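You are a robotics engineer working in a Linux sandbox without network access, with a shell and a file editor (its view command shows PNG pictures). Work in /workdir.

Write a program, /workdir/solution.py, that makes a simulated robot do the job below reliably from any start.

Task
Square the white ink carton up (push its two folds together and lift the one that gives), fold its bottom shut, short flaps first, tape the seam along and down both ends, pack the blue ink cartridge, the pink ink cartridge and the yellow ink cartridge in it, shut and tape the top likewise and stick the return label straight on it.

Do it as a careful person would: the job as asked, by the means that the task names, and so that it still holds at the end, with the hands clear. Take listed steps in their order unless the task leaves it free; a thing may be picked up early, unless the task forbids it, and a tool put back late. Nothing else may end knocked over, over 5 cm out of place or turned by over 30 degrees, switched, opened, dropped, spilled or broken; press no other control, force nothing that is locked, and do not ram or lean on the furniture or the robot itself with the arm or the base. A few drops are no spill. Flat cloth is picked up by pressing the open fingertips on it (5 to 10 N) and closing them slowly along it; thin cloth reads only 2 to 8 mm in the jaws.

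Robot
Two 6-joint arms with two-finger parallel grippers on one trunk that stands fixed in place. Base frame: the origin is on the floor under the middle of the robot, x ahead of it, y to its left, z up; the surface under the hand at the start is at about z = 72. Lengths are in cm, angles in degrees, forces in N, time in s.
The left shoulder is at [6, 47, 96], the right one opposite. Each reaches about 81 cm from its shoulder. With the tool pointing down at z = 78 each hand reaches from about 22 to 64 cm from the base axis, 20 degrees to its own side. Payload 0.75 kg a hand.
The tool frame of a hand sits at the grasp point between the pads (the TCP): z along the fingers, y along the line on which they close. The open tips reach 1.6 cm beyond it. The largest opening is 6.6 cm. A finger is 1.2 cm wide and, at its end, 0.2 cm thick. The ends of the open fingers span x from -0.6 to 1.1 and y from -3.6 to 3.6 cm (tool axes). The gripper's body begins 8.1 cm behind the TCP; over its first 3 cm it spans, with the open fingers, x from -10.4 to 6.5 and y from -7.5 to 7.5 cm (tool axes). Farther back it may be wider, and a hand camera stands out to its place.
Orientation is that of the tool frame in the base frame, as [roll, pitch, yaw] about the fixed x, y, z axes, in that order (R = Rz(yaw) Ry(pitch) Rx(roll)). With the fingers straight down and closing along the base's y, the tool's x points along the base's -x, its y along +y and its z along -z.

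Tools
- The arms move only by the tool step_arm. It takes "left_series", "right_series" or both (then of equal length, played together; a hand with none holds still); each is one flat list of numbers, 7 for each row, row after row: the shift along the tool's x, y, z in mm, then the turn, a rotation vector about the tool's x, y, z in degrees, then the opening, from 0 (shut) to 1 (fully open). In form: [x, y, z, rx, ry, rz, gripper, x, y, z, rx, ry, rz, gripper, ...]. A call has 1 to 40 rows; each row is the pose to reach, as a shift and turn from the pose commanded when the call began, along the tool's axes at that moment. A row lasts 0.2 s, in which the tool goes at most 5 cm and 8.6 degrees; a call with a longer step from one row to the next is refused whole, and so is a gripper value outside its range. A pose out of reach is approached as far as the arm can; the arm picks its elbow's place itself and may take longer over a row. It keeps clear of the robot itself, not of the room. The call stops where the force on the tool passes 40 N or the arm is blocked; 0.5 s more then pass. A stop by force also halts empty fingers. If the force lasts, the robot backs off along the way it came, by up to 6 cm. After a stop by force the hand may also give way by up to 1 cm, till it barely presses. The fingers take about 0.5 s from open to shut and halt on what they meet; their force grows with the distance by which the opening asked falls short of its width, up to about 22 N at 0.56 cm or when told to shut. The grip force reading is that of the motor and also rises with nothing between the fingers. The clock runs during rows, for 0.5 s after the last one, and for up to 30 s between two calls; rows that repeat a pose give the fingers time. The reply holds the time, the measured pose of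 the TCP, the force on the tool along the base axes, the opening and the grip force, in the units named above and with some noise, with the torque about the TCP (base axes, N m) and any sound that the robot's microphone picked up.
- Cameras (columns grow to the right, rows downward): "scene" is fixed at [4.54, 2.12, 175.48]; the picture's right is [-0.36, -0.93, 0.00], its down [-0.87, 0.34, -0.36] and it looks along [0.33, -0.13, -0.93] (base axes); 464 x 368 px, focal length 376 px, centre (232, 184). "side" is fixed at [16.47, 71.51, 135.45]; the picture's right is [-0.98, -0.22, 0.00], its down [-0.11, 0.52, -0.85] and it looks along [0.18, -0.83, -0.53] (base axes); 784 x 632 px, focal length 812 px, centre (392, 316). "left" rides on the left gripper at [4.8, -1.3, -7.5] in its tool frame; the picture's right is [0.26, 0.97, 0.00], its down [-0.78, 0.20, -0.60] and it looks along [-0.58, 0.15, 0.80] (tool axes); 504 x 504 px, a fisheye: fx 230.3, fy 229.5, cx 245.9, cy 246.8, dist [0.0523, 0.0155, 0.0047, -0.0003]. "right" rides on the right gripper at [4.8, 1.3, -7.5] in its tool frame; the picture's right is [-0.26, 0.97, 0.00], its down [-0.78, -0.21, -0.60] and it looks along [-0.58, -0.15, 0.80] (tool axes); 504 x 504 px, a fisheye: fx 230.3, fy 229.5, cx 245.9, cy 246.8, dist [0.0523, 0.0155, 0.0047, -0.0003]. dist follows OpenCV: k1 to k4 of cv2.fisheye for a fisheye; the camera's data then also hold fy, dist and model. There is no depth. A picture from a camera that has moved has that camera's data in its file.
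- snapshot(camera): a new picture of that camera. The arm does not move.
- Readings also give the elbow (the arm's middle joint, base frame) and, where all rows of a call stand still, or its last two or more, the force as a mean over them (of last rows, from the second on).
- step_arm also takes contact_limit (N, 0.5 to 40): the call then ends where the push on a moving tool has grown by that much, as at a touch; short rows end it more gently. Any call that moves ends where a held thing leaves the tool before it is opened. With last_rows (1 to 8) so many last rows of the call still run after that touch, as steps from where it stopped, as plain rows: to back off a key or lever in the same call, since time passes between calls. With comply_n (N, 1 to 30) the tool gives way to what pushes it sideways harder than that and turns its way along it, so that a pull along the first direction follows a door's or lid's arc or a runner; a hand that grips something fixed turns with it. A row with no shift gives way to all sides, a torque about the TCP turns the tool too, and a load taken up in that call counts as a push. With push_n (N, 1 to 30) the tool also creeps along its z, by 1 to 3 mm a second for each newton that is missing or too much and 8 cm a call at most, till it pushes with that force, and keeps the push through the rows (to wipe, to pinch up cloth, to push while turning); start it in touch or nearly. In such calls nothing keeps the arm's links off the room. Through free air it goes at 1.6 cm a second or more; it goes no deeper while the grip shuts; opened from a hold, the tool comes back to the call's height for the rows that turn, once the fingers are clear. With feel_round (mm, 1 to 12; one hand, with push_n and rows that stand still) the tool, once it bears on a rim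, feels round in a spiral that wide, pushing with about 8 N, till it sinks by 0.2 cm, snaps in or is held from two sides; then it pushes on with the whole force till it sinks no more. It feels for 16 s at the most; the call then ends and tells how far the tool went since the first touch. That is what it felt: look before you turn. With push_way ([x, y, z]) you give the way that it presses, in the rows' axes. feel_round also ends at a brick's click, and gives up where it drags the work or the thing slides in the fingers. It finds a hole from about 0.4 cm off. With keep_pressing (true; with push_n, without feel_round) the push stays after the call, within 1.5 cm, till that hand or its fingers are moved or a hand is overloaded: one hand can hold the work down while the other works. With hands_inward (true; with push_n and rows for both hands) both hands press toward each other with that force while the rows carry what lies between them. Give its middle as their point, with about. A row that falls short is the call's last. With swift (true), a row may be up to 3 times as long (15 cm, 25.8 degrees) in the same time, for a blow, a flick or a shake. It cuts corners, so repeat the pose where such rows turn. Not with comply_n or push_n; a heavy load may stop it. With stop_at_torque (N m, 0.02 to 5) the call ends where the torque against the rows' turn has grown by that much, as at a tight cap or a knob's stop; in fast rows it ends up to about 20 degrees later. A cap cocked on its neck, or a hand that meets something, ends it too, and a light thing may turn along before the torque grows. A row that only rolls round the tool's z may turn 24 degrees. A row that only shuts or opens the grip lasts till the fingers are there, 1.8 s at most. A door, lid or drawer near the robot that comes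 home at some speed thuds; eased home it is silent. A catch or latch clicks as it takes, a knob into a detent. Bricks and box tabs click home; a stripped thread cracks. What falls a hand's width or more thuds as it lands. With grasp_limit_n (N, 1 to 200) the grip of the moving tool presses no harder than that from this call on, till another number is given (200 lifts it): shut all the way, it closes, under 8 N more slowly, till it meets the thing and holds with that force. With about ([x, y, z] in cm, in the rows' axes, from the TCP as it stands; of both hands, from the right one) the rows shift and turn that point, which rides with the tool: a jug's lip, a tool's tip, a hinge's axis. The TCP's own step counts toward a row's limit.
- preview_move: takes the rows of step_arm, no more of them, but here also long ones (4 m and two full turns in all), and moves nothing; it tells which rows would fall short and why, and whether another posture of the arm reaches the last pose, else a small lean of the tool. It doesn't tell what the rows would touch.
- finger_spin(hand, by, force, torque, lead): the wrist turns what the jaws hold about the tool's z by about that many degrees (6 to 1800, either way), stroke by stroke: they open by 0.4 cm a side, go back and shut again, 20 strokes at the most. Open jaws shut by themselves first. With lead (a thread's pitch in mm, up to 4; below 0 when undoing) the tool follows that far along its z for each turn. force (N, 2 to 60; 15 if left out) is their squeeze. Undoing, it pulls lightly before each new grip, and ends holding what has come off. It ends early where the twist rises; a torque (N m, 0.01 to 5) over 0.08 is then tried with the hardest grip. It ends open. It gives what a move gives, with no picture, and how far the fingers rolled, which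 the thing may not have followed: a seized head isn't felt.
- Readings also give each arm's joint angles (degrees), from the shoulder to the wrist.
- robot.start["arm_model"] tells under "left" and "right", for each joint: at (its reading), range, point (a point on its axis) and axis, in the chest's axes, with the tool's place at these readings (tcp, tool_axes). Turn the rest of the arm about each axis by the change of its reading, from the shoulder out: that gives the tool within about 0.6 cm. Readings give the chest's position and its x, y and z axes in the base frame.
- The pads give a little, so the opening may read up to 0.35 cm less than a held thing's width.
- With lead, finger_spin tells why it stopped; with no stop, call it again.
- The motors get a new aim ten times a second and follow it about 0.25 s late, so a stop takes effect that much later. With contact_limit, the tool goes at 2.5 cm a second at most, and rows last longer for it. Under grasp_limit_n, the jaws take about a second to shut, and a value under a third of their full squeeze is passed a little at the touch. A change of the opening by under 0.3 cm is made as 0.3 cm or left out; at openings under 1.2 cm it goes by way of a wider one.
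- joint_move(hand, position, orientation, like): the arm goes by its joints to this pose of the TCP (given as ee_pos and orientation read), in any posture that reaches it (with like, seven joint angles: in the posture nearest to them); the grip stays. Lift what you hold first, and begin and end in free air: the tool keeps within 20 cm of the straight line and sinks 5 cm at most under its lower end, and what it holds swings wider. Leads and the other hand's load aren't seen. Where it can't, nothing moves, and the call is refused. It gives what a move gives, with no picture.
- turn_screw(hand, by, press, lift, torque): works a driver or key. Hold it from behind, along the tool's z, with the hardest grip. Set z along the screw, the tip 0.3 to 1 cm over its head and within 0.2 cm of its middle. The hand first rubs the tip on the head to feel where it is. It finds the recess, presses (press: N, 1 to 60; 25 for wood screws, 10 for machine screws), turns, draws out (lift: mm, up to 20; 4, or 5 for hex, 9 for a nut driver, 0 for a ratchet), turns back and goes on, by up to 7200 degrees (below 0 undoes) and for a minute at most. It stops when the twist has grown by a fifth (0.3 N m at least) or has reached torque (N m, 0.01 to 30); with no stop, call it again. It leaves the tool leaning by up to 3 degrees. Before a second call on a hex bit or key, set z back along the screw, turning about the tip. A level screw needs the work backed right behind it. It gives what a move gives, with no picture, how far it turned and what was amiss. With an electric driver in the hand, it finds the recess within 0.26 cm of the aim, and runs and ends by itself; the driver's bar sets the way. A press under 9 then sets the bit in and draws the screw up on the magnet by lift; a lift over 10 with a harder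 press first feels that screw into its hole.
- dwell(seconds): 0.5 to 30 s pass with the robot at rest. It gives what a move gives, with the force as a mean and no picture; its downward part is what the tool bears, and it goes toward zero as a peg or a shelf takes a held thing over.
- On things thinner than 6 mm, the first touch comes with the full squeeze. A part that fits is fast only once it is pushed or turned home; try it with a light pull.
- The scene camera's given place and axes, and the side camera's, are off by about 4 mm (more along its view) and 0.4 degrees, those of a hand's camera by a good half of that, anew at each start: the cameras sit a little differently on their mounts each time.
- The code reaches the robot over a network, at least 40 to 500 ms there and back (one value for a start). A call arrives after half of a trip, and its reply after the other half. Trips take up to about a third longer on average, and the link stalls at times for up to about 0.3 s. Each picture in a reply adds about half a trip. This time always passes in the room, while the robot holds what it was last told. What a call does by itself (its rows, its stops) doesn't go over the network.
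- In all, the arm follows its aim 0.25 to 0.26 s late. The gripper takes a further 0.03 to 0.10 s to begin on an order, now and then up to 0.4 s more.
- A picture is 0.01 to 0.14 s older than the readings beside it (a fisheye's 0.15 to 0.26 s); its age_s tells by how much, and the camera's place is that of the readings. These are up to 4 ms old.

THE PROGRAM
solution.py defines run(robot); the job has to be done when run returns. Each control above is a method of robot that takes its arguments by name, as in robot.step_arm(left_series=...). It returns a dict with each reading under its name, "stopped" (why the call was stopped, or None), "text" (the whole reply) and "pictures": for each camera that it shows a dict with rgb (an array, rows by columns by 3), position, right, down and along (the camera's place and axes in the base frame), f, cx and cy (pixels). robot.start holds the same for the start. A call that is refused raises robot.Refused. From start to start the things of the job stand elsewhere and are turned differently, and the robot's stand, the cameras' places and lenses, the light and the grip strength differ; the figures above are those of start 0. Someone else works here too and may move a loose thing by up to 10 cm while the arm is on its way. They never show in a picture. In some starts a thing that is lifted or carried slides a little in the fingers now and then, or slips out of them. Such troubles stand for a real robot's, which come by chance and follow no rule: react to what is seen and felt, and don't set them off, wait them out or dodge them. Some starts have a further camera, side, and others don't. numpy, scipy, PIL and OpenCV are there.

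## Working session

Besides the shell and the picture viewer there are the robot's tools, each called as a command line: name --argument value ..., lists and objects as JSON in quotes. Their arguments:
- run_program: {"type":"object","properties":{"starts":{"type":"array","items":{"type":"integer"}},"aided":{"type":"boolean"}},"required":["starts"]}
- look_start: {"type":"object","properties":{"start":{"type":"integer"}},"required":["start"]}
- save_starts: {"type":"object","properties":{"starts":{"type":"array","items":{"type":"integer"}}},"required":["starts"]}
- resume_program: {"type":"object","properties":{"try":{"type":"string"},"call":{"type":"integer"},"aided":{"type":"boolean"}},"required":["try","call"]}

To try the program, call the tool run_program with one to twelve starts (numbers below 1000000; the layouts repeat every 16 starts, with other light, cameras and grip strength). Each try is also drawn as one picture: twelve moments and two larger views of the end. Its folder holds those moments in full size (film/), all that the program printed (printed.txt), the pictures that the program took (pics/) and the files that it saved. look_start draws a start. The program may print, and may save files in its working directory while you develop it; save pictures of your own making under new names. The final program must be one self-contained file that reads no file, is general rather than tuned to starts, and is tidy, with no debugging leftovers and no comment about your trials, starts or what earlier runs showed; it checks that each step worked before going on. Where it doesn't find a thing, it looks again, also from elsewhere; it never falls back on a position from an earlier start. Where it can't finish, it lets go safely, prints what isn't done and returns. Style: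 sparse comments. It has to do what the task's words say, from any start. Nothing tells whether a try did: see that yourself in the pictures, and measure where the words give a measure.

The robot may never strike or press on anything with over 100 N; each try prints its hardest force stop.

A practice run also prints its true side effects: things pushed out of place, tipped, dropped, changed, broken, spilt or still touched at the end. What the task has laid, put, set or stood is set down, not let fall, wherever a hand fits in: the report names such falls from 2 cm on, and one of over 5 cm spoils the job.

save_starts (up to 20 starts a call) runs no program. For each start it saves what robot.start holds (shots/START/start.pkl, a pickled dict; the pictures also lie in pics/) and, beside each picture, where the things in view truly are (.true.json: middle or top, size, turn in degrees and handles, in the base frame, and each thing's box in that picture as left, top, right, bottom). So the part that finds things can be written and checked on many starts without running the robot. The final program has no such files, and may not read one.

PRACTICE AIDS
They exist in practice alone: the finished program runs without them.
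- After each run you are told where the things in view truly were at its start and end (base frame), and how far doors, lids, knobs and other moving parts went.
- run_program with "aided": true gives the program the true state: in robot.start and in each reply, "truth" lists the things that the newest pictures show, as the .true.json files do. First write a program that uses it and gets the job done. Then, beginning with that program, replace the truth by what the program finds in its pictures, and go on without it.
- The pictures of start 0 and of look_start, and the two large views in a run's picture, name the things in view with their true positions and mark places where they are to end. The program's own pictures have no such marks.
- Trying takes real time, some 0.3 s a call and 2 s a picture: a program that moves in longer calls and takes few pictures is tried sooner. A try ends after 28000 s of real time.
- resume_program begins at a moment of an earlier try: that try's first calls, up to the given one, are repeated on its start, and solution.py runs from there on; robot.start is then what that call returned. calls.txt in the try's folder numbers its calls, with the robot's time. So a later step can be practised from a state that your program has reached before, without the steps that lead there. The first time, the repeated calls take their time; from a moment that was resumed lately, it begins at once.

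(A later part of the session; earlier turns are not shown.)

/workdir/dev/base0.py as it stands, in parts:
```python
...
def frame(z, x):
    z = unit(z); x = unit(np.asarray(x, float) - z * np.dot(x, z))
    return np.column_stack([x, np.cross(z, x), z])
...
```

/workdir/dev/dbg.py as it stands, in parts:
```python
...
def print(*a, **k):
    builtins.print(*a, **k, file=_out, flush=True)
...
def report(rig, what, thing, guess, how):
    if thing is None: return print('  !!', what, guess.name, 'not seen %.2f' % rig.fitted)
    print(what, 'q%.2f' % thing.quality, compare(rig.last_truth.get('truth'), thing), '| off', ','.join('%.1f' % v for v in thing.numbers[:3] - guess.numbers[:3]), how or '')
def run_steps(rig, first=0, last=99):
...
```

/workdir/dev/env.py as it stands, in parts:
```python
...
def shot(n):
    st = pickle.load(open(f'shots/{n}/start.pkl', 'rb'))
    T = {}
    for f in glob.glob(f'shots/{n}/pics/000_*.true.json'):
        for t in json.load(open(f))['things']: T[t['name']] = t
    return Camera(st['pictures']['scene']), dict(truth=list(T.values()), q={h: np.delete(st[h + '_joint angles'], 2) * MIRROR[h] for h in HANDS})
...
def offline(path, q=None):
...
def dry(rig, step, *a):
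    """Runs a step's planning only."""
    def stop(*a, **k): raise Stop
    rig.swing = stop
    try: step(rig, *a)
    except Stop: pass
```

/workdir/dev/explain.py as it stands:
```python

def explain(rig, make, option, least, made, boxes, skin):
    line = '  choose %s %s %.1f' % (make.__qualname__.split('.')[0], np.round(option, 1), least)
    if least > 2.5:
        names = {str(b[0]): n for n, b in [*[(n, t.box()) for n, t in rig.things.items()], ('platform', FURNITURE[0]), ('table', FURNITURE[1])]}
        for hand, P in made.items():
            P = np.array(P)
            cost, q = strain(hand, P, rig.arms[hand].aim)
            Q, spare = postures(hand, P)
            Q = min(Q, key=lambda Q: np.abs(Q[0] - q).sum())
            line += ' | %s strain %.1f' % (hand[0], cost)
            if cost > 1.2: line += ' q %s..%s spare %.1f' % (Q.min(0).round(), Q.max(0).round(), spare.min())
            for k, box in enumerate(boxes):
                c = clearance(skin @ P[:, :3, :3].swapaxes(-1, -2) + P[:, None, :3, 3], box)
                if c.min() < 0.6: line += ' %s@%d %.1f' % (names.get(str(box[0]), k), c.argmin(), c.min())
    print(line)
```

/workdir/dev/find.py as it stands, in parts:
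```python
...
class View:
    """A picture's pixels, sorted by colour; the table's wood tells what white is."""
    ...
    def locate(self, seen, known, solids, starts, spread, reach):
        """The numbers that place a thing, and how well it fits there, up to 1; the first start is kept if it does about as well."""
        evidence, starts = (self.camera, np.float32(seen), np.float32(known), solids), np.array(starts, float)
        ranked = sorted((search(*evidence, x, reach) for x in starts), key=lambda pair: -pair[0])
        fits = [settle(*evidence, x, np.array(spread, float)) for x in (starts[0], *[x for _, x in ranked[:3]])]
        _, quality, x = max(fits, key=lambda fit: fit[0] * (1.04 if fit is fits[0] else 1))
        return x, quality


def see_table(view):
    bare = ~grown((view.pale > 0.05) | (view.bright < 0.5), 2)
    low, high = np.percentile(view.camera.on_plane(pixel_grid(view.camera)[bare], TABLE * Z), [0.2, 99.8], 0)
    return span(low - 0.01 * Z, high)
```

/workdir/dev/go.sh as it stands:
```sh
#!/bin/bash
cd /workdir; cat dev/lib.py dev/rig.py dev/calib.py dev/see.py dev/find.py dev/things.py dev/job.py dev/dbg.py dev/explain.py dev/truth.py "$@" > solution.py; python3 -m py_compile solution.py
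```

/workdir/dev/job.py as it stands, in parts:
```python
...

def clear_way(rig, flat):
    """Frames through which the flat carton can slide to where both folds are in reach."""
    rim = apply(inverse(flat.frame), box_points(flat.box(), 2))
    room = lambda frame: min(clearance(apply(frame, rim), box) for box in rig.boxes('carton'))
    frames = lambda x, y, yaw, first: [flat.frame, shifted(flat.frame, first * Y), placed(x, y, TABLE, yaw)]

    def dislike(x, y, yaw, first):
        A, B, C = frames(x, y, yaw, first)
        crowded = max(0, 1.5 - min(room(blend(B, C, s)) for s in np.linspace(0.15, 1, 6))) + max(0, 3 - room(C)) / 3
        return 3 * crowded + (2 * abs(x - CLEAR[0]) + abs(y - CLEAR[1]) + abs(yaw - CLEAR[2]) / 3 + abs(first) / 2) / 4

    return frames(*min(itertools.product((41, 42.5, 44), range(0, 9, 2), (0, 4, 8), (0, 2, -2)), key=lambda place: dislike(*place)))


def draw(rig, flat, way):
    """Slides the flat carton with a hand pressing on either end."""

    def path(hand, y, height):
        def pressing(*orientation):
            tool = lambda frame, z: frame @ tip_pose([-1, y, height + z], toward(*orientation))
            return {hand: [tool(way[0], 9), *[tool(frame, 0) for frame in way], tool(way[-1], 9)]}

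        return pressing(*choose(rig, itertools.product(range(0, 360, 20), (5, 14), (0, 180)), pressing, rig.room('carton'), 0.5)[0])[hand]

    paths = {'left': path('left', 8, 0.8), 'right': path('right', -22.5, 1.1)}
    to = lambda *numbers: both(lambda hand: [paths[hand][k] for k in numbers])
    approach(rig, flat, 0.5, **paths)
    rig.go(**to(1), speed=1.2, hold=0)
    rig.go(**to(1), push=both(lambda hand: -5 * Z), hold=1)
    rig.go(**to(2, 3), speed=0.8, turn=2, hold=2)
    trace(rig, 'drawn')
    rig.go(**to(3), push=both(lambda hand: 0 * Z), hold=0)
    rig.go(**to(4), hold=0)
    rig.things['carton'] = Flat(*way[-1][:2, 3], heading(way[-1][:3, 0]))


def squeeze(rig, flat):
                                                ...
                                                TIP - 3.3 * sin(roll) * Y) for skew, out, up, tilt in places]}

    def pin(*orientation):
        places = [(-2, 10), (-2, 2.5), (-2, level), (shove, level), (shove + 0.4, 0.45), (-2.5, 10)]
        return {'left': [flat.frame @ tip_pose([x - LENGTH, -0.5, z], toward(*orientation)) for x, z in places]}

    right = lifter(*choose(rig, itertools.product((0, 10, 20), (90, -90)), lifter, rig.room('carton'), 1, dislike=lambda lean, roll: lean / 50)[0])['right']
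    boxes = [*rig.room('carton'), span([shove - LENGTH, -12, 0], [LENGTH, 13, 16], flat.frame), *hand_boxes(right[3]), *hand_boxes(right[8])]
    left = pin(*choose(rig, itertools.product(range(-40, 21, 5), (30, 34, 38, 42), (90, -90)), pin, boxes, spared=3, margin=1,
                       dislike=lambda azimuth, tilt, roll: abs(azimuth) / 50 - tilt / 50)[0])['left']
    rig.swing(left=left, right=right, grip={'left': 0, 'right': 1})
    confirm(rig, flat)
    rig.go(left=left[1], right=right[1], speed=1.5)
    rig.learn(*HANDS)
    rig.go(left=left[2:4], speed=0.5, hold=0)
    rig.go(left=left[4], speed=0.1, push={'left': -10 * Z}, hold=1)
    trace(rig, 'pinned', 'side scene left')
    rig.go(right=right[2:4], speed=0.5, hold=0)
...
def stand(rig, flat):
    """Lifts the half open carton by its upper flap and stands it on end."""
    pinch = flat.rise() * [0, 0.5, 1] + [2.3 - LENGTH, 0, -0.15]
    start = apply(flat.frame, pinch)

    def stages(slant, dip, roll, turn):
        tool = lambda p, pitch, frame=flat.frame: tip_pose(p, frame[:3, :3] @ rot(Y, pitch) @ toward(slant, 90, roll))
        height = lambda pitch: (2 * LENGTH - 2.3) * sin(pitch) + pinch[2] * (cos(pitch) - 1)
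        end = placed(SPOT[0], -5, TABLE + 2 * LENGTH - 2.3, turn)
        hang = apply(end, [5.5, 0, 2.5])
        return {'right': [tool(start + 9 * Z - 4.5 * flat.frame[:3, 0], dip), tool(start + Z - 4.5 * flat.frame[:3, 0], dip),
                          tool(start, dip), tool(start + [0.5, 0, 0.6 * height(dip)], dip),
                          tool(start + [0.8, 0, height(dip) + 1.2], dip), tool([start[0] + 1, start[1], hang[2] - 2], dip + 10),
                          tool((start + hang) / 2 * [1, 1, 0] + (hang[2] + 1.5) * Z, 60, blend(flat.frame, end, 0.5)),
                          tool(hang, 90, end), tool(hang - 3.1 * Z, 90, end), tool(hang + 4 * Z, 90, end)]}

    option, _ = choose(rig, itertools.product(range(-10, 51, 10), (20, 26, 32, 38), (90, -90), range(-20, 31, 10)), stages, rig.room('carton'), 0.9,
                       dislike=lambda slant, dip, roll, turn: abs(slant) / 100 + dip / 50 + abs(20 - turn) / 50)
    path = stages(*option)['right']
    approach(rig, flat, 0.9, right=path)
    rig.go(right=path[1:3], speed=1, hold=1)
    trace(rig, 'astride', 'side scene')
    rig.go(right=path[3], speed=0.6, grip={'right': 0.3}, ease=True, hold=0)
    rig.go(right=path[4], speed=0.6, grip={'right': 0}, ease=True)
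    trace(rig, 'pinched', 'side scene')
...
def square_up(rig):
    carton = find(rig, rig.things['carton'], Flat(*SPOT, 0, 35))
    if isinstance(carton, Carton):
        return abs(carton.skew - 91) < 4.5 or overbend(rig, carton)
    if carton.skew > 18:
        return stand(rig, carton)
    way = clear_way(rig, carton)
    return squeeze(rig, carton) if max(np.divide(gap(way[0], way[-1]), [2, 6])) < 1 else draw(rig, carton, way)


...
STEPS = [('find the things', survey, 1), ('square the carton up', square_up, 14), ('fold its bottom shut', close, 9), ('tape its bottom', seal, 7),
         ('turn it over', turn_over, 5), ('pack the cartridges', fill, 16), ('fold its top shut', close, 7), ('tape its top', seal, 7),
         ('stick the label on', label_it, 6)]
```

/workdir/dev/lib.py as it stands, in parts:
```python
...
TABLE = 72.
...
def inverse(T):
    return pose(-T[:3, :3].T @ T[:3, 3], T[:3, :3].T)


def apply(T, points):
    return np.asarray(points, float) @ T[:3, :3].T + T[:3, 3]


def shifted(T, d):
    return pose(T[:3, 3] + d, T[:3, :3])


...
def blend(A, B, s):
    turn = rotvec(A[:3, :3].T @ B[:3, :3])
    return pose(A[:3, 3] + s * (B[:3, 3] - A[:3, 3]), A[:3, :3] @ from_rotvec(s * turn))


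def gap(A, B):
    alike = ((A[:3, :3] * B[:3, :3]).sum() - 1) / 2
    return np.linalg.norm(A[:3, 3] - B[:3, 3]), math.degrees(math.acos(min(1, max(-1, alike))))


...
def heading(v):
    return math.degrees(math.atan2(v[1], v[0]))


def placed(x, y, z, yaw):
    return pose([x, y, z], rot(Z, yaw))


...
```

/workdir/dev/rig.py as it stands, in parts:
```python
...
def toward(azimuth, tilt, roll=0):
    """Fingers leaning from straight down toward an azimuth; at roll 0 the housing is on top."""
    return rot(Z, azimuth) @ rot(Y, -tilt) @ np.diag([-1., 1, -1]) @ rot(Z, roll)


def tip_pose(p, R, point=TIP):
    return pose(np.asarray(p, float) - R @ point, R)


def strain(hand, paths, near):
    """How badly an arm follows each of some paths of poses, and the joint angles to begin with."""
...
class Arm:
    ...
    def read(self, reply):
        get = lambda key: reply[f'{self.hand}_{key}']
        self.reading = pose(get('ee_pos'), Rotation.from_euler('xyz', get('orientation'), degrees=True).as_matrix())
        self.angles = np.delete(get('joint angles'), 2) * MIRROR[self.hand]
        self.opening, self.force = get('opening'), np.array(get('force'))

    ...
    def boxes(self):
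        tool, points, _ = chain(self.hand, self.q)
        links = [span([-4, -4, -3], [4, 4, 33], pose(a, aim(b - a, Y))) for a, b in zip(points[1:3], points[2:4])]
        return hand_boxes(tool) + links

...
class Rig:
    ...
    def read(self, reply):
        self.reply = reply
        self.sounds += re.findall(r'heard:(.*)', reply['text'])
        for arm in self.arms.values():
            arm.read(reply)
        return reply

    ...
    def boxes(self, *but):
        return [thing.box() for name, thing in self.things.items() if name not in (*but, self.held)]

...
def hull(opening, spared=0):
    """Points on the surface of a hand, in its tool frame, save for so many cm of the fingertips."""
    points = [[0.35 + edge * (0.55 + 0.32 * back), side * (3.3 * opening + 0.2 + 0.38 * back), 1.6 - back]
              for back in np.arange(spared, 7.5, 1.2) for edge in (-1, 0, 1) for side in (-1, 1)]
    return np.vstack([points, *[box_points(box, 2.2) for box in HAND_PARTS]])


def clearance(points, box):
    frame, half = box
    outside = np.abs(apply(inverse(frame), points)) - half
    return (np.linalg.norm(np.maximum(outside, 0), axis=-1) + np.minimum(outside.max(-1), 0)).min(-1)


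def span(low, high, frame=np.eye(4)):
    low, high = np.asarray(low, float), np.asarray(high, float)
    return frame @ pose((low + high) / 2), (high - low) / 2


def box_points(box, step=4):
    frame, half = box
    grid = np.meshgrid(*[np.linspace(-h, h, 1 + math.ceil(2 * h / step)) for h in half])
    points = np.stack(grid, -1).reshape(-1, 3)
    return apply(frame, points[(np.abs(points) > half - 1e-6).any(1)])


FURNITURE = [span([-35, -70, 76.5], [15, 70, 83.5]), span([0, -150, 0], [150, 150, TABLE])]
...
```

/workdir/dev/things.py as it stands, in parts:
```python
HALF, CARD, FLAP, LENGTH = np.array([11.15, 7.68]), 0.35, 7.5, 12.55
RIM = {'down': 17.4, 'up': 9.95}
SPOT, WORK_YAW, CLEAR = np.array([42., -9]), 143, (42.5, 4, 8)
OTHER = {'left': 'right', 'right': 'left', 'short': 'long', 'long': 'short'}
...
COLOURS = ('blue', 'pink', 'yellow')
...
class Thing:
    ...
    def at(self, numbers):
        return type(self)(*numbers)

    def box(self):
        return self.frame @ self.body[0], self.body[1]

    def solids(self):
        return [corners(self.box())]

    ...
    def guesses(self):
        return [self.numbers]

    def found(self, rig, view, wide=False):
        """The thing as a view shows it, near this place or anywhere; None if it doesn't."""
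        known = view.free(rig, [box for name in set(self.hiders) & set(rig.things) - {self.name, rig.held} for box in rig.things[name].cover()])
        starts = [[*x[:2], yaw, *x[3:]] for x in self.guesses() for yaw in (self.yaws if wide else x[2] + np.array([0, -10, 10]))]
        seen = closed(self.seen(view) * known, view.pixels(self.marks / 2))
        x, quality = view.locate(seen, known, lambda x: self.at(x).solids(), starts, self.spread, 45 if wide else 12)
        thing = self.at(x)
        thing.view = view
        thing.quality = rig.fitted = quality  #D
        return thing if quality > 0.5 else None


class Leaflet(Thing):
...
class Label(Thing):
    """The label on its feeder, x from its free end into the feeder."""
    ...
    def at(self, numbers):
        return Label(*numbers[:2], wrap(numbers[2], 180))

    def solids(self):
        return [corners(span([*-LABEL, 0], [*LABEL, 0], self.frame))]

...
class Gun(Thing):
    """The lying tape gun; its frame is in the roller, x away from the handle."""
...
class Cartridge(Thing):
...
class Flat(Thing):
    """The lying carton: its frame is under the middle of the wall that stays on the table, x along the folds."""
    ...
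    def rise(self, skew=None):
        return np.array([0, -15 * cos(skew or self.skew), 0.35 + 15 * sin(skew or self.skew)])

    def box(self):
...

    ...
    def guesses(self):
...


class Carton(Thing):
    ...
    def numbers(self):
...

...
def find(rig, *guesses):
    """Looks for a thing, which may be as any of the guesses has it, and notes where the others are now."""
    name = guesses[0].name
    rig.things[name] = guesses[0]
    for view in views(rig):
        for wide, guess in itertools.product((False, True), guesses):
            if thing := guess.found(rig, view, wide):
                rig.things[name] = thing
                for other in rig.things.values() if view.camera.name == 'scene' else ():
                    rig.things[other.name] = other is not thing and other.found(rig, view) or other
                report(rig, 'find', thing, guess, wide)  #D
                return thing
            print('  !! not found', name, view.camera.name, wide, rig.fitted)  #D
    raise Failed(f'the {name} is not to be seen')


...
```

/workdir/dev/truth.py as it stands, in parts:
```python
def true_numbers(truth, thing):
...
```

```bash
cd /workdir; cat > /tmp/t6.py <<'EOF'
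exec(open('/workdir/dev/env.py').read())
rig = offline('070_start0/ck_38.pkl')
flat = rig.things['carton']
print(flat.numbers)
skin = hull(0, 3)
for az in (0, -10, -20):
  for t in (38, 42, 46):
    for roll in (90, -90):
        T = flat.frame @ tip_pose([-LENGTH, -0.5, 0.45], toward(az, t, roll))
        P = apply(T, skin)
        L = apply(inverse(flat.frame), P)
        print(az, t, roll, 'platform %.1f' % clearance(P, FURNITURE[0]), 'table %.1f' % clearance(P, FURNITURE[1]), 'xmax %.1f' % (L[:, 0].max() + LENGTH), L[L[:, 0].argmax()], 'minx', P[P[:, 0].argmin()], strain('left', T[None], rig.left.aim))
EOF
python3 /tmp/t6.py
```

```text
[42.5  4.   8.   2. ]
0 38 90 platform 1.8 table 2.0 xmax 0.4 [-12.1   -1.98  12.22] minx [13.96  1.15 89.82] (np.float64(0.5351329615911109), array([-76.9 ,  51.03,  82.83,  49.15,  54.16, -27.64]))
0 38 -90 platform 1.6 table 2.0 xmax 0.4 [-12.1    2.55  12.22] minx [13.87  1.84 89.82] (np.float64(0.6599064468021238), array([ -76.82,   50.06,   85.04, -130.13,  -53.32,  -28.76]))
0 42 90 platform 1.5 table 1.8 xmax -0.4 [-12.92  -3.55  12.22] minx [12.8   0.99 88.65] (np.float64(0.5887496985370282), array([-78.25,  52.25,  82.67,  53.43,  56.24, -31.79]))
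0 42 -90 platform 1.4 table 1.8 xmax -0.4 [-12.92   0.98  12.22] minx [12.71  1.68 88.65] (np.float64(0.7056650458272438), array([ -78.2 ,   51.28,   84.87, -125.87,  -55.48,  -32.98]))
0 46 90 platform 1.0 table 1.2 xmax -1.2 [-13.74  -3.55  12.17] minx [11.73  0.84 87.41] (np.float64(0.6481998818143292), array([-79.53,  53.64,  82.3 ,  57.33,  58.62, -35.53]))
0 46 -90 platform 0.9 table 1.2 xmax -1.2 [-13.74   2.55  12.17] minx [11.63  1.53 87.41] (np.float64(0.7037966529068479), array([-79.49,  52.69,  84.51,  58.01,  57.92, 143.23]))
-10 38 90 platform 1.8 table 2.0 xmax 0.7 [-11.82   1.05  12.22] minx [13.96 -0.03 89.82] (np.float64(0.41808930365466723), array([-76.47,  47.94,  89.87,  55.54,  46.01, -25.92]))
-10 38 -90 platform 1.8 table 2.0 xmax 1.0 [-11.58   2.43  12.22] minx [13.99  0.67 89.82] (np.float64(0.5342507361811049), array([ -76.24,   47.09,   91.84, -123.46,  -45.25,  -27.1 ]))
-10 42 90 platform 1.5 table 1.8 xmax -0.1 [-12.63   1.19  12.22] minx [12.79  0.01 88.65] (np.float64(0.4666698819499514), array([-77.85,  48.96,  90.3 ,  60.9 ,  47.95, -31.54]))
-10 42 -90 platform 1.6 table 1.8 xmax 0.2 [-12.39   2.57  12.22] minx [12.82  0.71 88.65] (np.float64(0.5729829692676389), array([ -77.64,   48.12,   92.27, -118.08,  -47.28,  -32.8 ]))
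-10 46 90 platform 1.0 table 1.2 xmax -0.9 [-13.44   1.33  12.17] minx [11.71  0.05 87.41] (np.float64(0.5217848613192935), array([-79.16,  50.17,  90.51,  65.71,  50.31, -36.59]))
-10 46 -90 platform 1.0 table 1.2 xmax -0.6 [-13.2    2.71  12.17] minx [11.73  0.75 87.41] (np.float64(0.580316445279029), array([-78.97,  49.36,  92.47,  66.71,  49.73, 142.09]))
-20 38 90 platform 1.5 table 2.0 xmax 1.0 [-11.56   0.9   12.22] minx [13.9   2.81 89.82] (np.float64(0.32714108454728774), array([-75.49,  45.27,  96.11,  63.29,  38.08, -25.09]))
-20 38 -90 platform 1.8 table 2.0 xmax 1.5 [-11.09   2.21  12.22] minx [14.04  3.49 89.82] (np.float64(0.42736522940000243), array([ -75.08,   44.54,   97.83, -115.38,  -37.42,  -26.36]))
-20 42 90 platform 1.3 table 1.8 xmax 0.2 [-12.34   1.18  12.22] minx [12.75  3.05 88.65] (np.float64(0.3714881075326353), array([-76.85,  46.13,  97.07,  70.25,  40.06, -32.58]))
-20 42 -90 platform 1.6 table 1.8 xmax 0.7 [-11.86   2.49  12.22] minx [12.9   3.74 88.65] (np.float64(0.4627050055531846), array([ -76.45,   45.42,   98.79, -108.37,  -39.5 ,  -33.96]))
-20 46 90 platform 0.7 table 1.2 xmax -0.6 [-13.11   1.46  12.17] minx [11.69  3.28 87.41] (np.float64(0.422109983675099), array([-78.14,  47.22,  97.77,  76.31,  42.62, -39.2 ]))
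-20 46 -90 platform 1.1 table 1.2 xmax -0.1 [-12.63   2.77  12.17] minx [11.83  3.96 87.41] (np.float64(0.4838706884581244), array([-77.76,  46.54,  99.48,  77.68,  42.18, 139.37]))
```

```bash
cd /workdir; python3 - <<'EOF'
s = open('/workdir/dev/job.py').read()
s = s.replace("itertools.product((41, 42.5, 44), range(0, 9, 2), (0, 4, 8), (0, 2, -2))", "itertools.product((44, 45, 46), range(0, 11, 2), (-3, 0, 3, 6), (0, 2, -2))")
s = s.replace("places = [(-2, 10), (-2, 2.5), (-2, level), (shove, level), (shove + 0.4, 0.45), (-2.5, 10)]", "places = [(-1.4, 10), (-1.4, 2.5), (-1.4, level), (shove, level), (shove + 0.4, 0.45), (-2, 10)]")
s = s.replace("itertools.product(range(-40, 21, 5), (30, 34, 38, 42), (90, -90)), pin, boxes, spared=3, margin=1,\n                       dislike=lambda azimuth, tilt, roll: abs(azimuth) / 50 - tilt / 50)", "itertools.product(range(-20, 11, 5), (43, 45, 47), (90, -90)), pin, boxes, spared=3, margin=1,\n                       dislike=lambda azimuth, tilt, roll: abs(azimuth) / 50)")
s = s.replace("max(np.divide(gap(way[0], way[-1]), [2, 6])) < 1", "max(np.divide(gap(way[0], way[-1]), [1.6, 5])) < 1")
s = s.replace("pinch = flat.rise() * [0, 0.5, 1] + [2.3 - LENGTH, 0, -0.15]", "depth = 3.5\n    pinch = flat.rise() * [0, 0.5, 1] + [depth - LENGTH, 0, -0.15]")
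s = s.replace("(2 * LENGTH - 2.3)", "(2 * LENGTH - depth)").replace("TABLE + 2 * LENGTH - 2.3", "TABLE + 2 * LENGTH - depth")
s = s.replace("start + 9 * Z - 4.5 * flat.frame[:3, 0], dip), tool(start + Z - 4.5 * flat.frame[:3, 0], dip)", "start + 9 * Z - 6 * flat.frame[:3, 0], dip), tool(start + 0.5 * Z - 6 * flat.frame[:3, 0], dip)")
s = s.replace("range(-10, 51, 10), (20, 26, 32, 38), (90, -90)", "range(-10, 51, 10), (10, 15, 20, 26, 32), (90, -90)")
open('/workdir/dev/job.py', 'w').write(s)
s = open('/workdir/dev/things.py').read()
s = s.replace("(42.5, 4, 8)", "(45, 6, 3)")
s = s.replace('''        x, quality = view.locate(seen, known, lambda x: self.at(x).solids(), starts, self.spread, 45 if wide else 12)
        thing = self.at(x)
        thing.view = view
''', '''        area, quality, x = view.locate(seen, known, lambda x: self.at(x).solids(), starts, self.spread, 45 if wide else 12)
        thing = self.at(x)
        thing.view, thing.area = view, area
''')
s = s.replace('''        for wide, guess in itertools.product((False, True), guesses):
            if thing := guess.found(rig, view, wide):
                rig.things[name] = thing
''', '''        for wide in (False, True):
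            if fits := [thing for guess in guesses if (thing := guess.found(rig, view, wide))]:
                rig.things[name] = thing = max(fits, key=lambda thing: thing.area)
''').replace("report(rig, 'find', thing, guess, wide)", "report(rig, 'find', thing, guesses[0], wide)")
open('/workdir/dev/things.py', 'w').write(s)
s = open('/workdir/dev/find.py').read()
s = s.replace('''        _, quality, x = max(fits, key=lambda fit: fit[0] * (1.04 if fit is fits[0] else 1))
        return x, quality
''', '''        return max(fits, key=lambda fit: fit[0] * (1.04 if fit is fits[0] else 1))
''').replace("The numbers that place a thing, and how well it fits there, up to 1; the first start is kept if it does about as well.", "The best fit from some starts; that from the first is kept if it does about as well.")
open('/workdir/dev/find.py', 'w').write(s)
EOF
cat > /tmp/t5.py <<'EOF'
exec(open('/workdir/dev/env.py').read())
for s in (0, 3, 9):
    rig = offline(f'070_start{s}/ck_28.pkl')
    way = clear_way(rig, rig.things['carton'])
    f = Flat(*way[-1][:2, 3], heading(way[-1][:3, 0]))
    print(f.numbers)
    dry(rig, squeeze, f)
    for skew in (30, 38, 45, 55):
        dry(rig, stand, f.at(np.r_[f.numbers[:3] + [0.8, 0, 0], skew]))
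EOF
python3 /tmp/t5.py
```

```text
[45.  4.  3.  2.]
  choose squeeze [ 0 90] 0.2
  choose squeeze [ 0 47 90] 0.8
  choose stand [ 50  26 -90  10] 1.7
  choose stand [ 50  20 -90  10] 1.5
  choose stand [ 50  15 -90  10] 1.4
  choose stand [ 50  10 -90  10] 1.3
[45.  4.  3.  2.]
  choose squeeze [ 0 90] 0.2
  choose squeeze [ 0 47 90] 0.8
  choose stand [ 50  26 -90  10] 1.7
  choose stand [ 50  20 -90  10] 1.5
  choose stand [ 50  15 -90  10] 1.4
  choose stand [ 50  10 -90  10] 1.3
[45.  4.  3.  2.]
  choose squeeze [ 0 90] 3.7 | r strain 0.2 yellow cartridge@2 -0.2
  choose squeeze [ 0 47 90] 0.8
  choose stand [ 50  26 -90  10] 1.7
  choose stand [ 50  20 -90  10] 1.5
  choose stand [ 50  15 -90  10] 1.4
  choose stand [ 50  10 -90  10] 1.3
```

```bash
cd /workdir; python3 - <<'EOF'
s = open('/workdir/dev/job.py').read()
a, b = s.index('def clear_way('), s.index('def draw(')
new = '''def clear_way(rig, flat):
    """Frames through which the flat carton can slide to where the hands can open it."""
    rim, finger = apply(inverse(flat.frame), box_points(flat.box(), 2)), box_points(span([-5, -32, 3], [-0.5, -26, 5]), 2)
    lack = lambda frame, points, room: max(0, room - min(clearance(apply(frame, points), box) for box in rig.boxes('carton')))
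    frames = lambda x, y, yaw, first: [flat.frame, shifted(flat.frame, first * Y), placed(x, y, TABLE, yaw)]

    def dislike(x, y, yaw, first):
        A, B, C = frames(x, y, yaw, first)
        crowded = 3 * max(lack(blend(B, C, s), rim, 1.5) for s in np.linspace(0.15, 1, 6)) + lack(C, rim, 2.5) + lack(C, finger, 1)
        return crowded + (2 * abs(x - CLEAR[0]) + abs(y - CLEAR[1]) / 2 + abs(yaw - CLEAR[2]) / 3 + abs(first) / 2) / 4

    return frames(*min(itertools.product((44, 45, 46), range(0, 11), (-3, 0, 3, 6), (0, 2, -2)), key=lambda place: dislike(*place)))


'''
open('/workdir/dev/job.py', 'w').write(s[:a] + new + s[b:])
EOF
cat > /tmp/t7.py <<'EOF'
exec(open('/workdir/dev/env.py').read())
def room_of(n):
    cam, d = shot(n)
    rig = offline('070_start0/ck_28.pkl')
    rig.things = {}
    for t in (Label(0,0,0), Gun(0,0,0), Flat(0,0,0), *[Cartridge(c, 0,0,0) for c in COLOURS]):
        x = true_numbers(d['truth'], t)
        if x: rig.things[t.name] = t.at(x)
        else: print('no', t.name)
    v = View(cam); rig.table = see_table(v)
    for h, a in rig.arms.items(): a.angles = d['q'][h]
    rig.things['leaflet'] = Leaflet(95, 0, 0).found(rig, v, True)
    return rig
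if __name__ == '__main__':
  for s in range(16):
    rig = room_of(s)
    t = time.time()
    way = clear_way(rig, rig.things['carton'])
    f = Flat(*way[-1][:2, 3], heading(way[-1][:3, 0]))
    print(s, rig.things['carton'].numbers, '->', f.numbers, 'room %.1f' % min(clearance(box_points(f.box(), 2), b) for b in rig.boxes('carton')), '%.1fs' % (time.time() - t))
    dry(rig, squeeze, f)
    dry(rig, stand, f.at(np.r_[f.numbers[:3] + [0.8, 0, 0], 40]))
EOF
python3 /tmp/t7.py
```

```text
0 [37.8 -0.  -0.   2. ] -> [45.  5.  3.  2.] room 2.9 1.1s
  choose squeeze [ 0 90] 0.2
  choose squeeze [ 0 47 90] 0.8
  choose stand [ 50  20 -90  10] 1.5
no gun
1 [39.91  3.8   1.72  2.  ] -> [45.  6.  3.  2.] room 4.7 0.9s
  choose squeeze [ 0 90] 0.2
  choose squeeze [ 0 47 90] 0.7
  choose stand [ 50  20 -90  10] 1.5
2 [42.8 -0.  -0.   2. ] -> [45.  5.  3.  2.] room 2.7 1.1s
  choose squeeze [ 0 90] 0.2
  choose squeeze [ 0 47 90] 0.8
  choose stand [ 50  20 -90  10] 1.5
3 [ 47.53   3.48 -12.65   2.  ] -> [45.  5.  3.  2.] room 2.7 1.1s
  choose squeeze [ 0 90] 0.2
  choose squeeze [ 0 47 90] 0.8
  choose stand [ 50  20 -90  10] 1.5
4 [37.8 -0.  -0.   2. ] -> [45.  5.  3.  2.] room 2.9 1.1s
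  choose squeeze [ 0 90] 0.2
  choose squeeze [ 0 47 90] 0.8
  choose stand [ 50  20 -90  10] 1.5
no gun
5 [37.8 -0.  -0.   2. ] -> [45.  5.  3.  2.] room 2.9 0.9s
  choose squeeze [ 0 90] 0.2
  choose squeeze [ 0 47 90] 0.8
  choose stand [ 50  20 -90  10] 1.5
6 [37.8 -0.  -0.   2. ] -> [45.  5.  3.  2.] room 2.9 1.1s
  choose squeeze [ 0 90] 0.2
  choose squeeze [ 0 47 90] 0.8
  choose stand [ 50  20 -90  10] 1.5
no gun
7 [43.96 -1.   -0.57  2.  ] -> [45.  6.  3.  2.] room 4.7 1.0s
  choose squeeze [ 0 90] 0.2
  choose squeeze [ 0 47 90] 0.7
  choose stand [ 50  20 -90  10] 1.5
8 [ 49.03   1.93 -21.16   2.  ] -> [45.  6.  3.  2.] room 4.3 1.1s
  choose squeeze [ 0 90] 0.2
  choose squeeze [ 0 47 90] 0.7
  choose stand [ 50  20 -90  10] 1.5
9 [ 46.01   0.5  -19.89   2.  ] -> [45.  6. -3.  2.] room 2.1 1.1s
  choose squeeze [ 0 90] 0.5
  choose squeeze [ 0 47 90] 0.6
  choose stand [ 50  20 -90  10] 1.6
no gun
10 [40.19  8.82  6.34  2.  ] -> [45.  6.  3.  2.] room 4.8 1.0s
  choose squeeze [ 0 90] 0.2
  choose squeeze [ 0 47 90] 0.7
  choose stand [ 50  20 -90  10] 1.5
11 [47.8 -0.  -0.   2. ] -> [45.  5.  3.  2.] room 2.7 1.3s
  choose squeeze [ 0 90] 0.2
  choose squeeze [ 0 47 90] 0.8
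  choose stand [ 50  20 -90  10] 1.5
12 [37.8 -0.  -0.   2. ] -> [45.  5.  3.  2.] room 2.9 1.3s
  choose squeeze [ 0 90] 0.2
  choose squeeze [ 0 47 90] 0.8
  choose stand [ 50  20 -90  10] 1.5
13 [37.8 -0.  -0.   2. ] -> [45.  5.  3.  2.] room 2.9 1.4s
  choose squeeze [ 0 90] 0.2
  choose squeeze [ 0 47 90] 0.8
  choose stand [ 50  20 -90  10] 1.5
14 [46.29  4.8  -3.43  2.  ] -> [45.  5.  3.  2.] room 2.9 1.3s
  choose squeeze [ 0 90] 0.2
  choose squeeze [ 0 47 90] 0.8
  choose stand [ 50  20 -90  10] 1.5
15 [44.32 -1.52 18.62  2.  ] -> [45.  5.  3.  2.] room 2.6 1.4s
  choose squeeze [ 0 90] 0.2
  choose squeeze [ 0 47 90] 0.8
  choose stand [ 50  20 -90  10] 1.5
```

```bash
cd /workdir; cat > dev/e46.py <<'EOF'
def run(robot):
    STEPS[1] = (*STEPS[1][:2], 7)
    run_steps(Rig(robot), 0, 2)
EOF
bash dev/go.sh dev/e46.py
```

```text
(no output)
```

run_program --starts '[0,3,9]' --aided true

```text
start 0: the program ran to its end; ended at 355 s after 153 calls; force stops 0; side effects: none; picture: runs/071_start0/film.png
truly, at the start (base frame, cm): white ink carton middle [37.8, 0.0, 72.2], turned -90.0 degrees; blue ink cartridge middle [24.3, -34.0, 74.6], turned 3.0 degrees; white ink carton inside top [33.3, 0.0, 79.8], turned -90.0 degrees; pink ink cartridge middle [45.3, -34.6, 74.6], turned -123.0 degrees; yellow ink cartridge middle [35.0, -33.7, 74.6], turned 21.0 degrees; return label middle [45.3, 25.5, 79.5], turned -90.0 degrees; white ink carton left wall middle [37.8, 3.5, 72.8], turned to 2.0 degrees (shut 90.0, open 0.0); white ink carton left bottom flap middle [29.3, 3.5, 72.8], turned to 0.0 degrees (shut 90.0, open 0.0); white ink carton front bottom flap middle [28.9, 0.0, 72.2], turned to 0.0 degrees (shut 90.0, open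 0.0); white ink carton left top flap middle [46.3, 3.5, 72.8], turned to 0.0 degrees (shut 90.0, open 0.0); blue tape gun middle [41.2, -47.3, 74.9], turned -2.0 degrees; white ink carton front top flap middle [46.7, 0.0, 72.2], turned to 0.0 degrees (shut 90.0, open 0.0); white ink carton right bottom flap middle [29.3, -18.5, 72.4], turned to -0.0 degrees (shut 90.0, open 0.0); white ink carton back wall middle [37.8, -15.0, 73.1], turned to 178.0 degrees (shut 90.0, open 0.0); white ink carton back bottom flap middle [28.9, -15.0, 73.1], turned to 0.0 degrees (shut 90.0, open 0.0); label feeder middle [47.9, 25.5, 75.7], turned -90.0 degrees
truly, at the end (base frame, cm): white ink carton middle [45.1, 5.5, 72.2], turned -88.0 degrees; blue ink cartridge middle [24.3, -34.0, 74.6], turned 3.0 degrees; white ink carton inside top [40.7, 5.3, 79.8], turned -88.0 degrees; pink ink cartridge middle [45.3, -34.6, 74.6], turned -123.0 degrees; yellow ink cartridge middle [35.0, -33.7, 74.6], turned 21.0 degrees; return label middle [45.3, 25.5, 79.5], turned -90.0 degrees; white ink carton left wall middle [45.0, 9.0, 72.8], turned to 2.0 degrees (shut 90.0, open 0.0); white ink carton left bottom flap middle [36.5, 8.7, 72.8], turned to 0.0 degrees (shut 90.0, open 0.0); white ink carton back wall middle [45.7, -9.5, 73.1], turned to 178.0 degrees (shut 90.0, open 0.0); white ink carton right bottom flap middle [37.3, -13.3, 72.4], turned to -0.0 degrees (shut 90.0, open 0.0); white ink carton left top flap middle [53.5, 9.3, 72.8], turned to 0.0 degrees (shut 90.0, open 0.0); white ink carton front bottom flap middle [36.3, 5.2, 72.2], turned to 0.1 degrees (shut 90.0, open 0.0); white ink carton back bottom flap middle [36.8, -9.8, 73.1], turned to 0.0 degrees (shut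 90.0, open 0.0); label feeder middle [47.9, 25.5, 75.7], turned -90.0 degrees; white ink carton front top flap middle [54.0, 5.8, 72.2], turned to 0.0 degrees (shut 90.0, open 0.0); white ink carton back top flap middle [54.5, -9.2, 73.1], turned to 0.0 degrees (shut 90.0, open 0.0)
truly, parts that move: white ink carton left wall turns from 90 (shut) to 0 (open) degrees: 2 at the start, 2 to 2 on the way, 2 at the end; white ink carton left bottom flap turns from 90 (shut) to 0 (open) degrees: 0 at the start, 0 to 0 on the way, 0 at the end; white ink carton front bottom flap turns from 90 (shut) to 0 (open) degrees: 0 at the start, 0 to 0.1 on the way, 0.1 at the end; white ink carton left top flap turns from 90 (shut) to 0 (open) degrees: 0 at the start, 0 to 0 on the way, 0 at the end; white ink carton front top flap turns from 90 (shut) to 0 (open) degrees: 0 at the start, 0 to 0 on the way, 0 at the end; white ink carton right bottom flap turns from 90 (shut) to 0 (open) degrees: -0 at the start, -0 to -0 on the way, -0 at the end; white ink carton back wall turns from 90 (shut) to 0 (open) degrees: 178 at the start, 178 to 178 on the way, 178 at the end; white ink carton back bottom flap turns from 90 (shut) to 0 (open) degrees: 0 at the start, 0 to 0 on the way, 0 at the end

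start 3: the program ran to its end; ended at 395 s after 153 calls; force stops 0; side effects: none; picture: runs/071_start3/film.png
truly, at the start (base frame, cm): white ink carton middle [47.5, 3.5, 72.2], turned -103.0 degrees; blue ink cartridge middle [29.3, -34.0, 74.6], turned 3.0 degrees; white ink carton inside top [43.1, 4.5, 79.8], turned -103.0 degrees; pink ink cartridge middle [36.0, -34.0, 74.6], turned -2.0 degrees; yellow ink cartridge middle [45.2, -32.6, 74.6], turned -74.0 degrees; return label middle [50.3, 25.5, 79.5], turned -90.0 degrees; white ink carton left bottom flap middle [40.0, 8.8, 72.8], turned to 0.0 degrees (shut 90.0, open 0.0); white ink carton front bottom flap middle [38.8, 5.4, 72.2], turned to 0.0 degrees (shut 90.0, open 0.0); white ink carton left wall middle [48.3, 6.9, 72.8], turned to 2.0 degrees (shut 90.0, open 0.0); white ink carton left top flap middle [56.5, 5.1, 72.8], turned to 0.0 degrees (shut 90.0, open 0.0); white ink carton front top flap middle [56.2, 1.5, 72.2], turned to 0.0 degrees (shut 90.0, open 0.0); white ink carton back bottom flap middle [35.6, -9.2, 73.1], turned to 0.0 degrees (shut 90.0, open 0.0); label feeder middle [52.9, 25.5, 75.7], turned -90.0 degrees; white ink carton back wall middle [44.2, -11.1, 73.1], turned to 178.0 degrees (shut 90.0, open 0.0); white ink carton right bottom flap middle [35.2, -12.7, 72.4], turned to -0.0 degrees (shut 90.0, open 0.0); blue tape gun middle [46.2, -47.3, 74.9], turned -2.0 degrees
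truly, at the end (base frame, cm): white ink carton middle [45.1, 5.6, 72.2], turned -87.0 degrees; blue ink cartridge middle [29.3, -34.0, 74.6], turned 3.0 degrees; white ink carton inside top [40.7, 5.3, 79.8], turned -87.0 degrees; pink ink cartridge middle [36.0, -34.0, 74.6], turned -2.0 degrees; yellow ink cartridge middle [45.2, -32.6, 74.6], turned -74.0 degrees; return label middle [50.3, 25.5, 79.5], turned -90.0 degrees; white ink carton front bottom flap middle [36.3, 5.1, 72.2], turned to 0.0 degrees (shut 90.0, open 0.0); white ink carton left bottom flap middle [36.5, 8.6, 72.8], turned to 0.0 degrees (shut 90.0, open 0.0); white ink carton back bottom flap middle [37.0, -9.9, 73.1], turned to 0.0 degrees (shut 90.0, open 0.0); white ink carton left wall middle [45.0, 9.1, 72.8], turned to 2.0 degrees (shut 90.0, open 0.0); white ink carton back wall middle [45.9, -9.4, 73.1], turned to 178.0 degrees (shut 90.0, open 0.0); white ink carton back top flap middle [54.8, -9.0, 73.1], turned to 0.0 degrees (shut 90.0, open 0.0); white ink carton left top flap middle [53.4, 9.5, 72.8], turned to 0.0 degrees (shut 90.0, open 0.0); white ink carton front top flap middle [54.0, 6.0, 72.2], turned to 0.0 degrees (shut 90.0, open 0.0); blue tape gun middle [46.2, -47.3, 74.9], turned -2.0 degrees; label feeder middle [52.9, 25.5, 75.7], turned -90.0 degrees
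truly, parts that move: white ink carton left bottom flap turns from 90 (shut) to 0 (open) degrees: 0 at the start, 0 to 0 on the way, 0 at the end; white ink carton front bottom flap turns from 90 (shut) to 0 (open) degrees: 0 at the start, 0 to 0 on the way, 0 at the end; white ink carton left wall turns from 90 (shut) to 0 (open) degrees: 2 at the start, 2 to 2 on the way, 2 at the end; white ink carton left top flap turns from 90 (shut) to 0 (open) degrees: 0 at the start, 0 to 0 on the way, 0 at the end; white ink carton front top flap turns from 90 (shut) to 0 (open) degrees: 0 at the start, 0 to 0 on the way, 0 at the end; white ink carton back bottom flap turns from 90 (shut) to 0 (open) degrees: 0 at the start, 0 to 0 on the way, 0 at the end; white ink carton back wall turns from 90 (shut) to 0 (open) degrees: 178 at the start, 178 to 178 on the way, 178 at the end; white ink carton right bottom flap turns from 90 (shut) to 0 (open) degrees: -0 at the start, -0 to -0 on the way, -0 at the end

start 9: the program ran to its end; ended at 345 s after 153 calls; force stops 0; side effects: none; picture: runs/071_start9/film.png
truly, at the start (base frame, cm): white ink carton middle [46.0, 0.5, 72.2], turned -110.0 degrees; blue ink cartridge middle [36.4, -32.3, 74.6], turned 18.0 degrees; white ink carton inside top [41.8, 2.0, 79.8], turned -110.0 degrees; pink ink cartridge middle [63.5, -29.2, 74.6], turned -27.0 degrees; yellow ink cartridge middle [44.2, -31.6, 74.6], turned 2.0 degrees; return label middle [59.1, 26.6, 79.5], turned -58.0 degrees; white ink carton left bottom flap middle [39.2, 6.7, 72.8], turned to 0.0 degrees (shut 90.0, open 0.0); white ink carton front bottom flap middle [37.7, 3.5, 72.2], turned to 0.0 degrees (shut 90.0, open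 0.0); white ink carton left wall middle [47.2, 3.8, 72.8], turned to 2.0 degrees (shut 90.0, open 0.0); white ink carton back wall middle [41.0, -13.6, 73.1], turned to 178.0 degrees (shut 90.0, open 0.0); white ink carton back top flap middle [49.3, -16.6, 73.1], turned to 0.0 degrees (shut 90.0, open 0.0); white ink carton back bottom flap middle [32.6, -10.6, 73.1], turned to 0.0 degrees (shut 90.0, open 0.0); white ink carton left top flap middle [55.2, 1.0, 72.8], turned to 0.0 degrees (shut 90.0, open 0.0); white ink carton front top flap middle [54.4, -2.5, 72.2], turned to 0.0 degrees (shut 90.0, open 0.0); blue tape gun middle [62.7, -45.0, 74.9], turned -3.0 degrees; label feeder middle [61.3, 28.0, 75.7], turned -58.0 degrees
truly, at the end (base frame, cm): white ink carton middle [45.9, 6.8, 72.2], turned -93.0 degrees; blue ink cartridge middle [36.4, -32.3, 74.6], turned 18.0 degrees; white ink carton inside top [41.4, 7.0, 79.8], turned -93.0 degrees; pink ink cartridge middle [63.5, -29.2, 74.6], turned -27.0 degrees; yellow ink cartridge middle [44.2, -31.6, 74.6], turned 2.0 degrees; return label middle [59.1, 26.6, 79.5], turned -58.0 degrees; white ink carton front bottom flap middle [37.0, 7.2, 72.2], turned to 0.0 degrees (shut 90.0, open 0.0); white ink carton left bottom flap middle [37.6, 10.7, 72.8], turned to 0.0 degrees (shut 90.0, open 0.0); white ink carton back bottom flap middle [36.2, -7.7, 73.1], turned to 0.0 degrees (shut 90.0, open 0.0); white ink carton left wall middle [46.1, 10.3, 72.8], turned to 2.0 degrees (shut 90.0, open 0.0); white ink carton back wall middle [45.1, -8.2, 73.1], turned to 178.0 degrees (shut 90.0, open 0.0); white ink carton back top flap middle [54.0, -8.7, 73.1], turned to 0.0 degrees (shut 90.0, open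 0.0); white ink carton left top flap middle [54.6, 9.8, 72.8], turned to 0.0 degrees (shut 90.0, open 0.0); white ink carton front top flap middle [54.8, 6.3, 72.2], turned to 0.0 degrees (shut 90.0, open 0.0); label feeder middle [61.3, 28.0, 75.7], turned -58.0 degrees; blue tape gun middle [62.7, -45.0, 74.9], turned -3.0 degrees
truly, parts that move: white ink carton left bottom flap turns from 90 (shut) to 0 (open) degrees: 0 at the start, 0 to 0 on the way, 0 at the end; white ink carton front bottom flap turns from 90 (shut) to 0 (open) degrees: 0 at the start, 0 to 0 on the way, 0 at the end; white ink carton left wall turns from 90 (shut) to 0 (open) degrees: 2 at the start, 2 to 2 on the way, 2 at the end; white ink carton back wall turns from 90 (shut) to 0 (open) degrees: 178 at the start, 178 to 178 on the way, 178 at the end; white ink carton back top flap turns from 90 (shut) to 0 (open) degrees: 0 at the start, 0 to 0 on the way, 0 at the end; white ink carton back bottom flap turns from 90 (shut) to 0 (open) degrees: 0 at the start, 0 to 0 on the way, 0 at the end; white ink carton left top flap turns from 90 (shut) to 0 (open) degrees: 0 at the start, 0 to 0 on the way, 0 at the end; white ink carton front top flap turns from 90 (shut) to 0 (open) degrees: 0 at the start, 0 to 0 on the way, 0 at the end
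```

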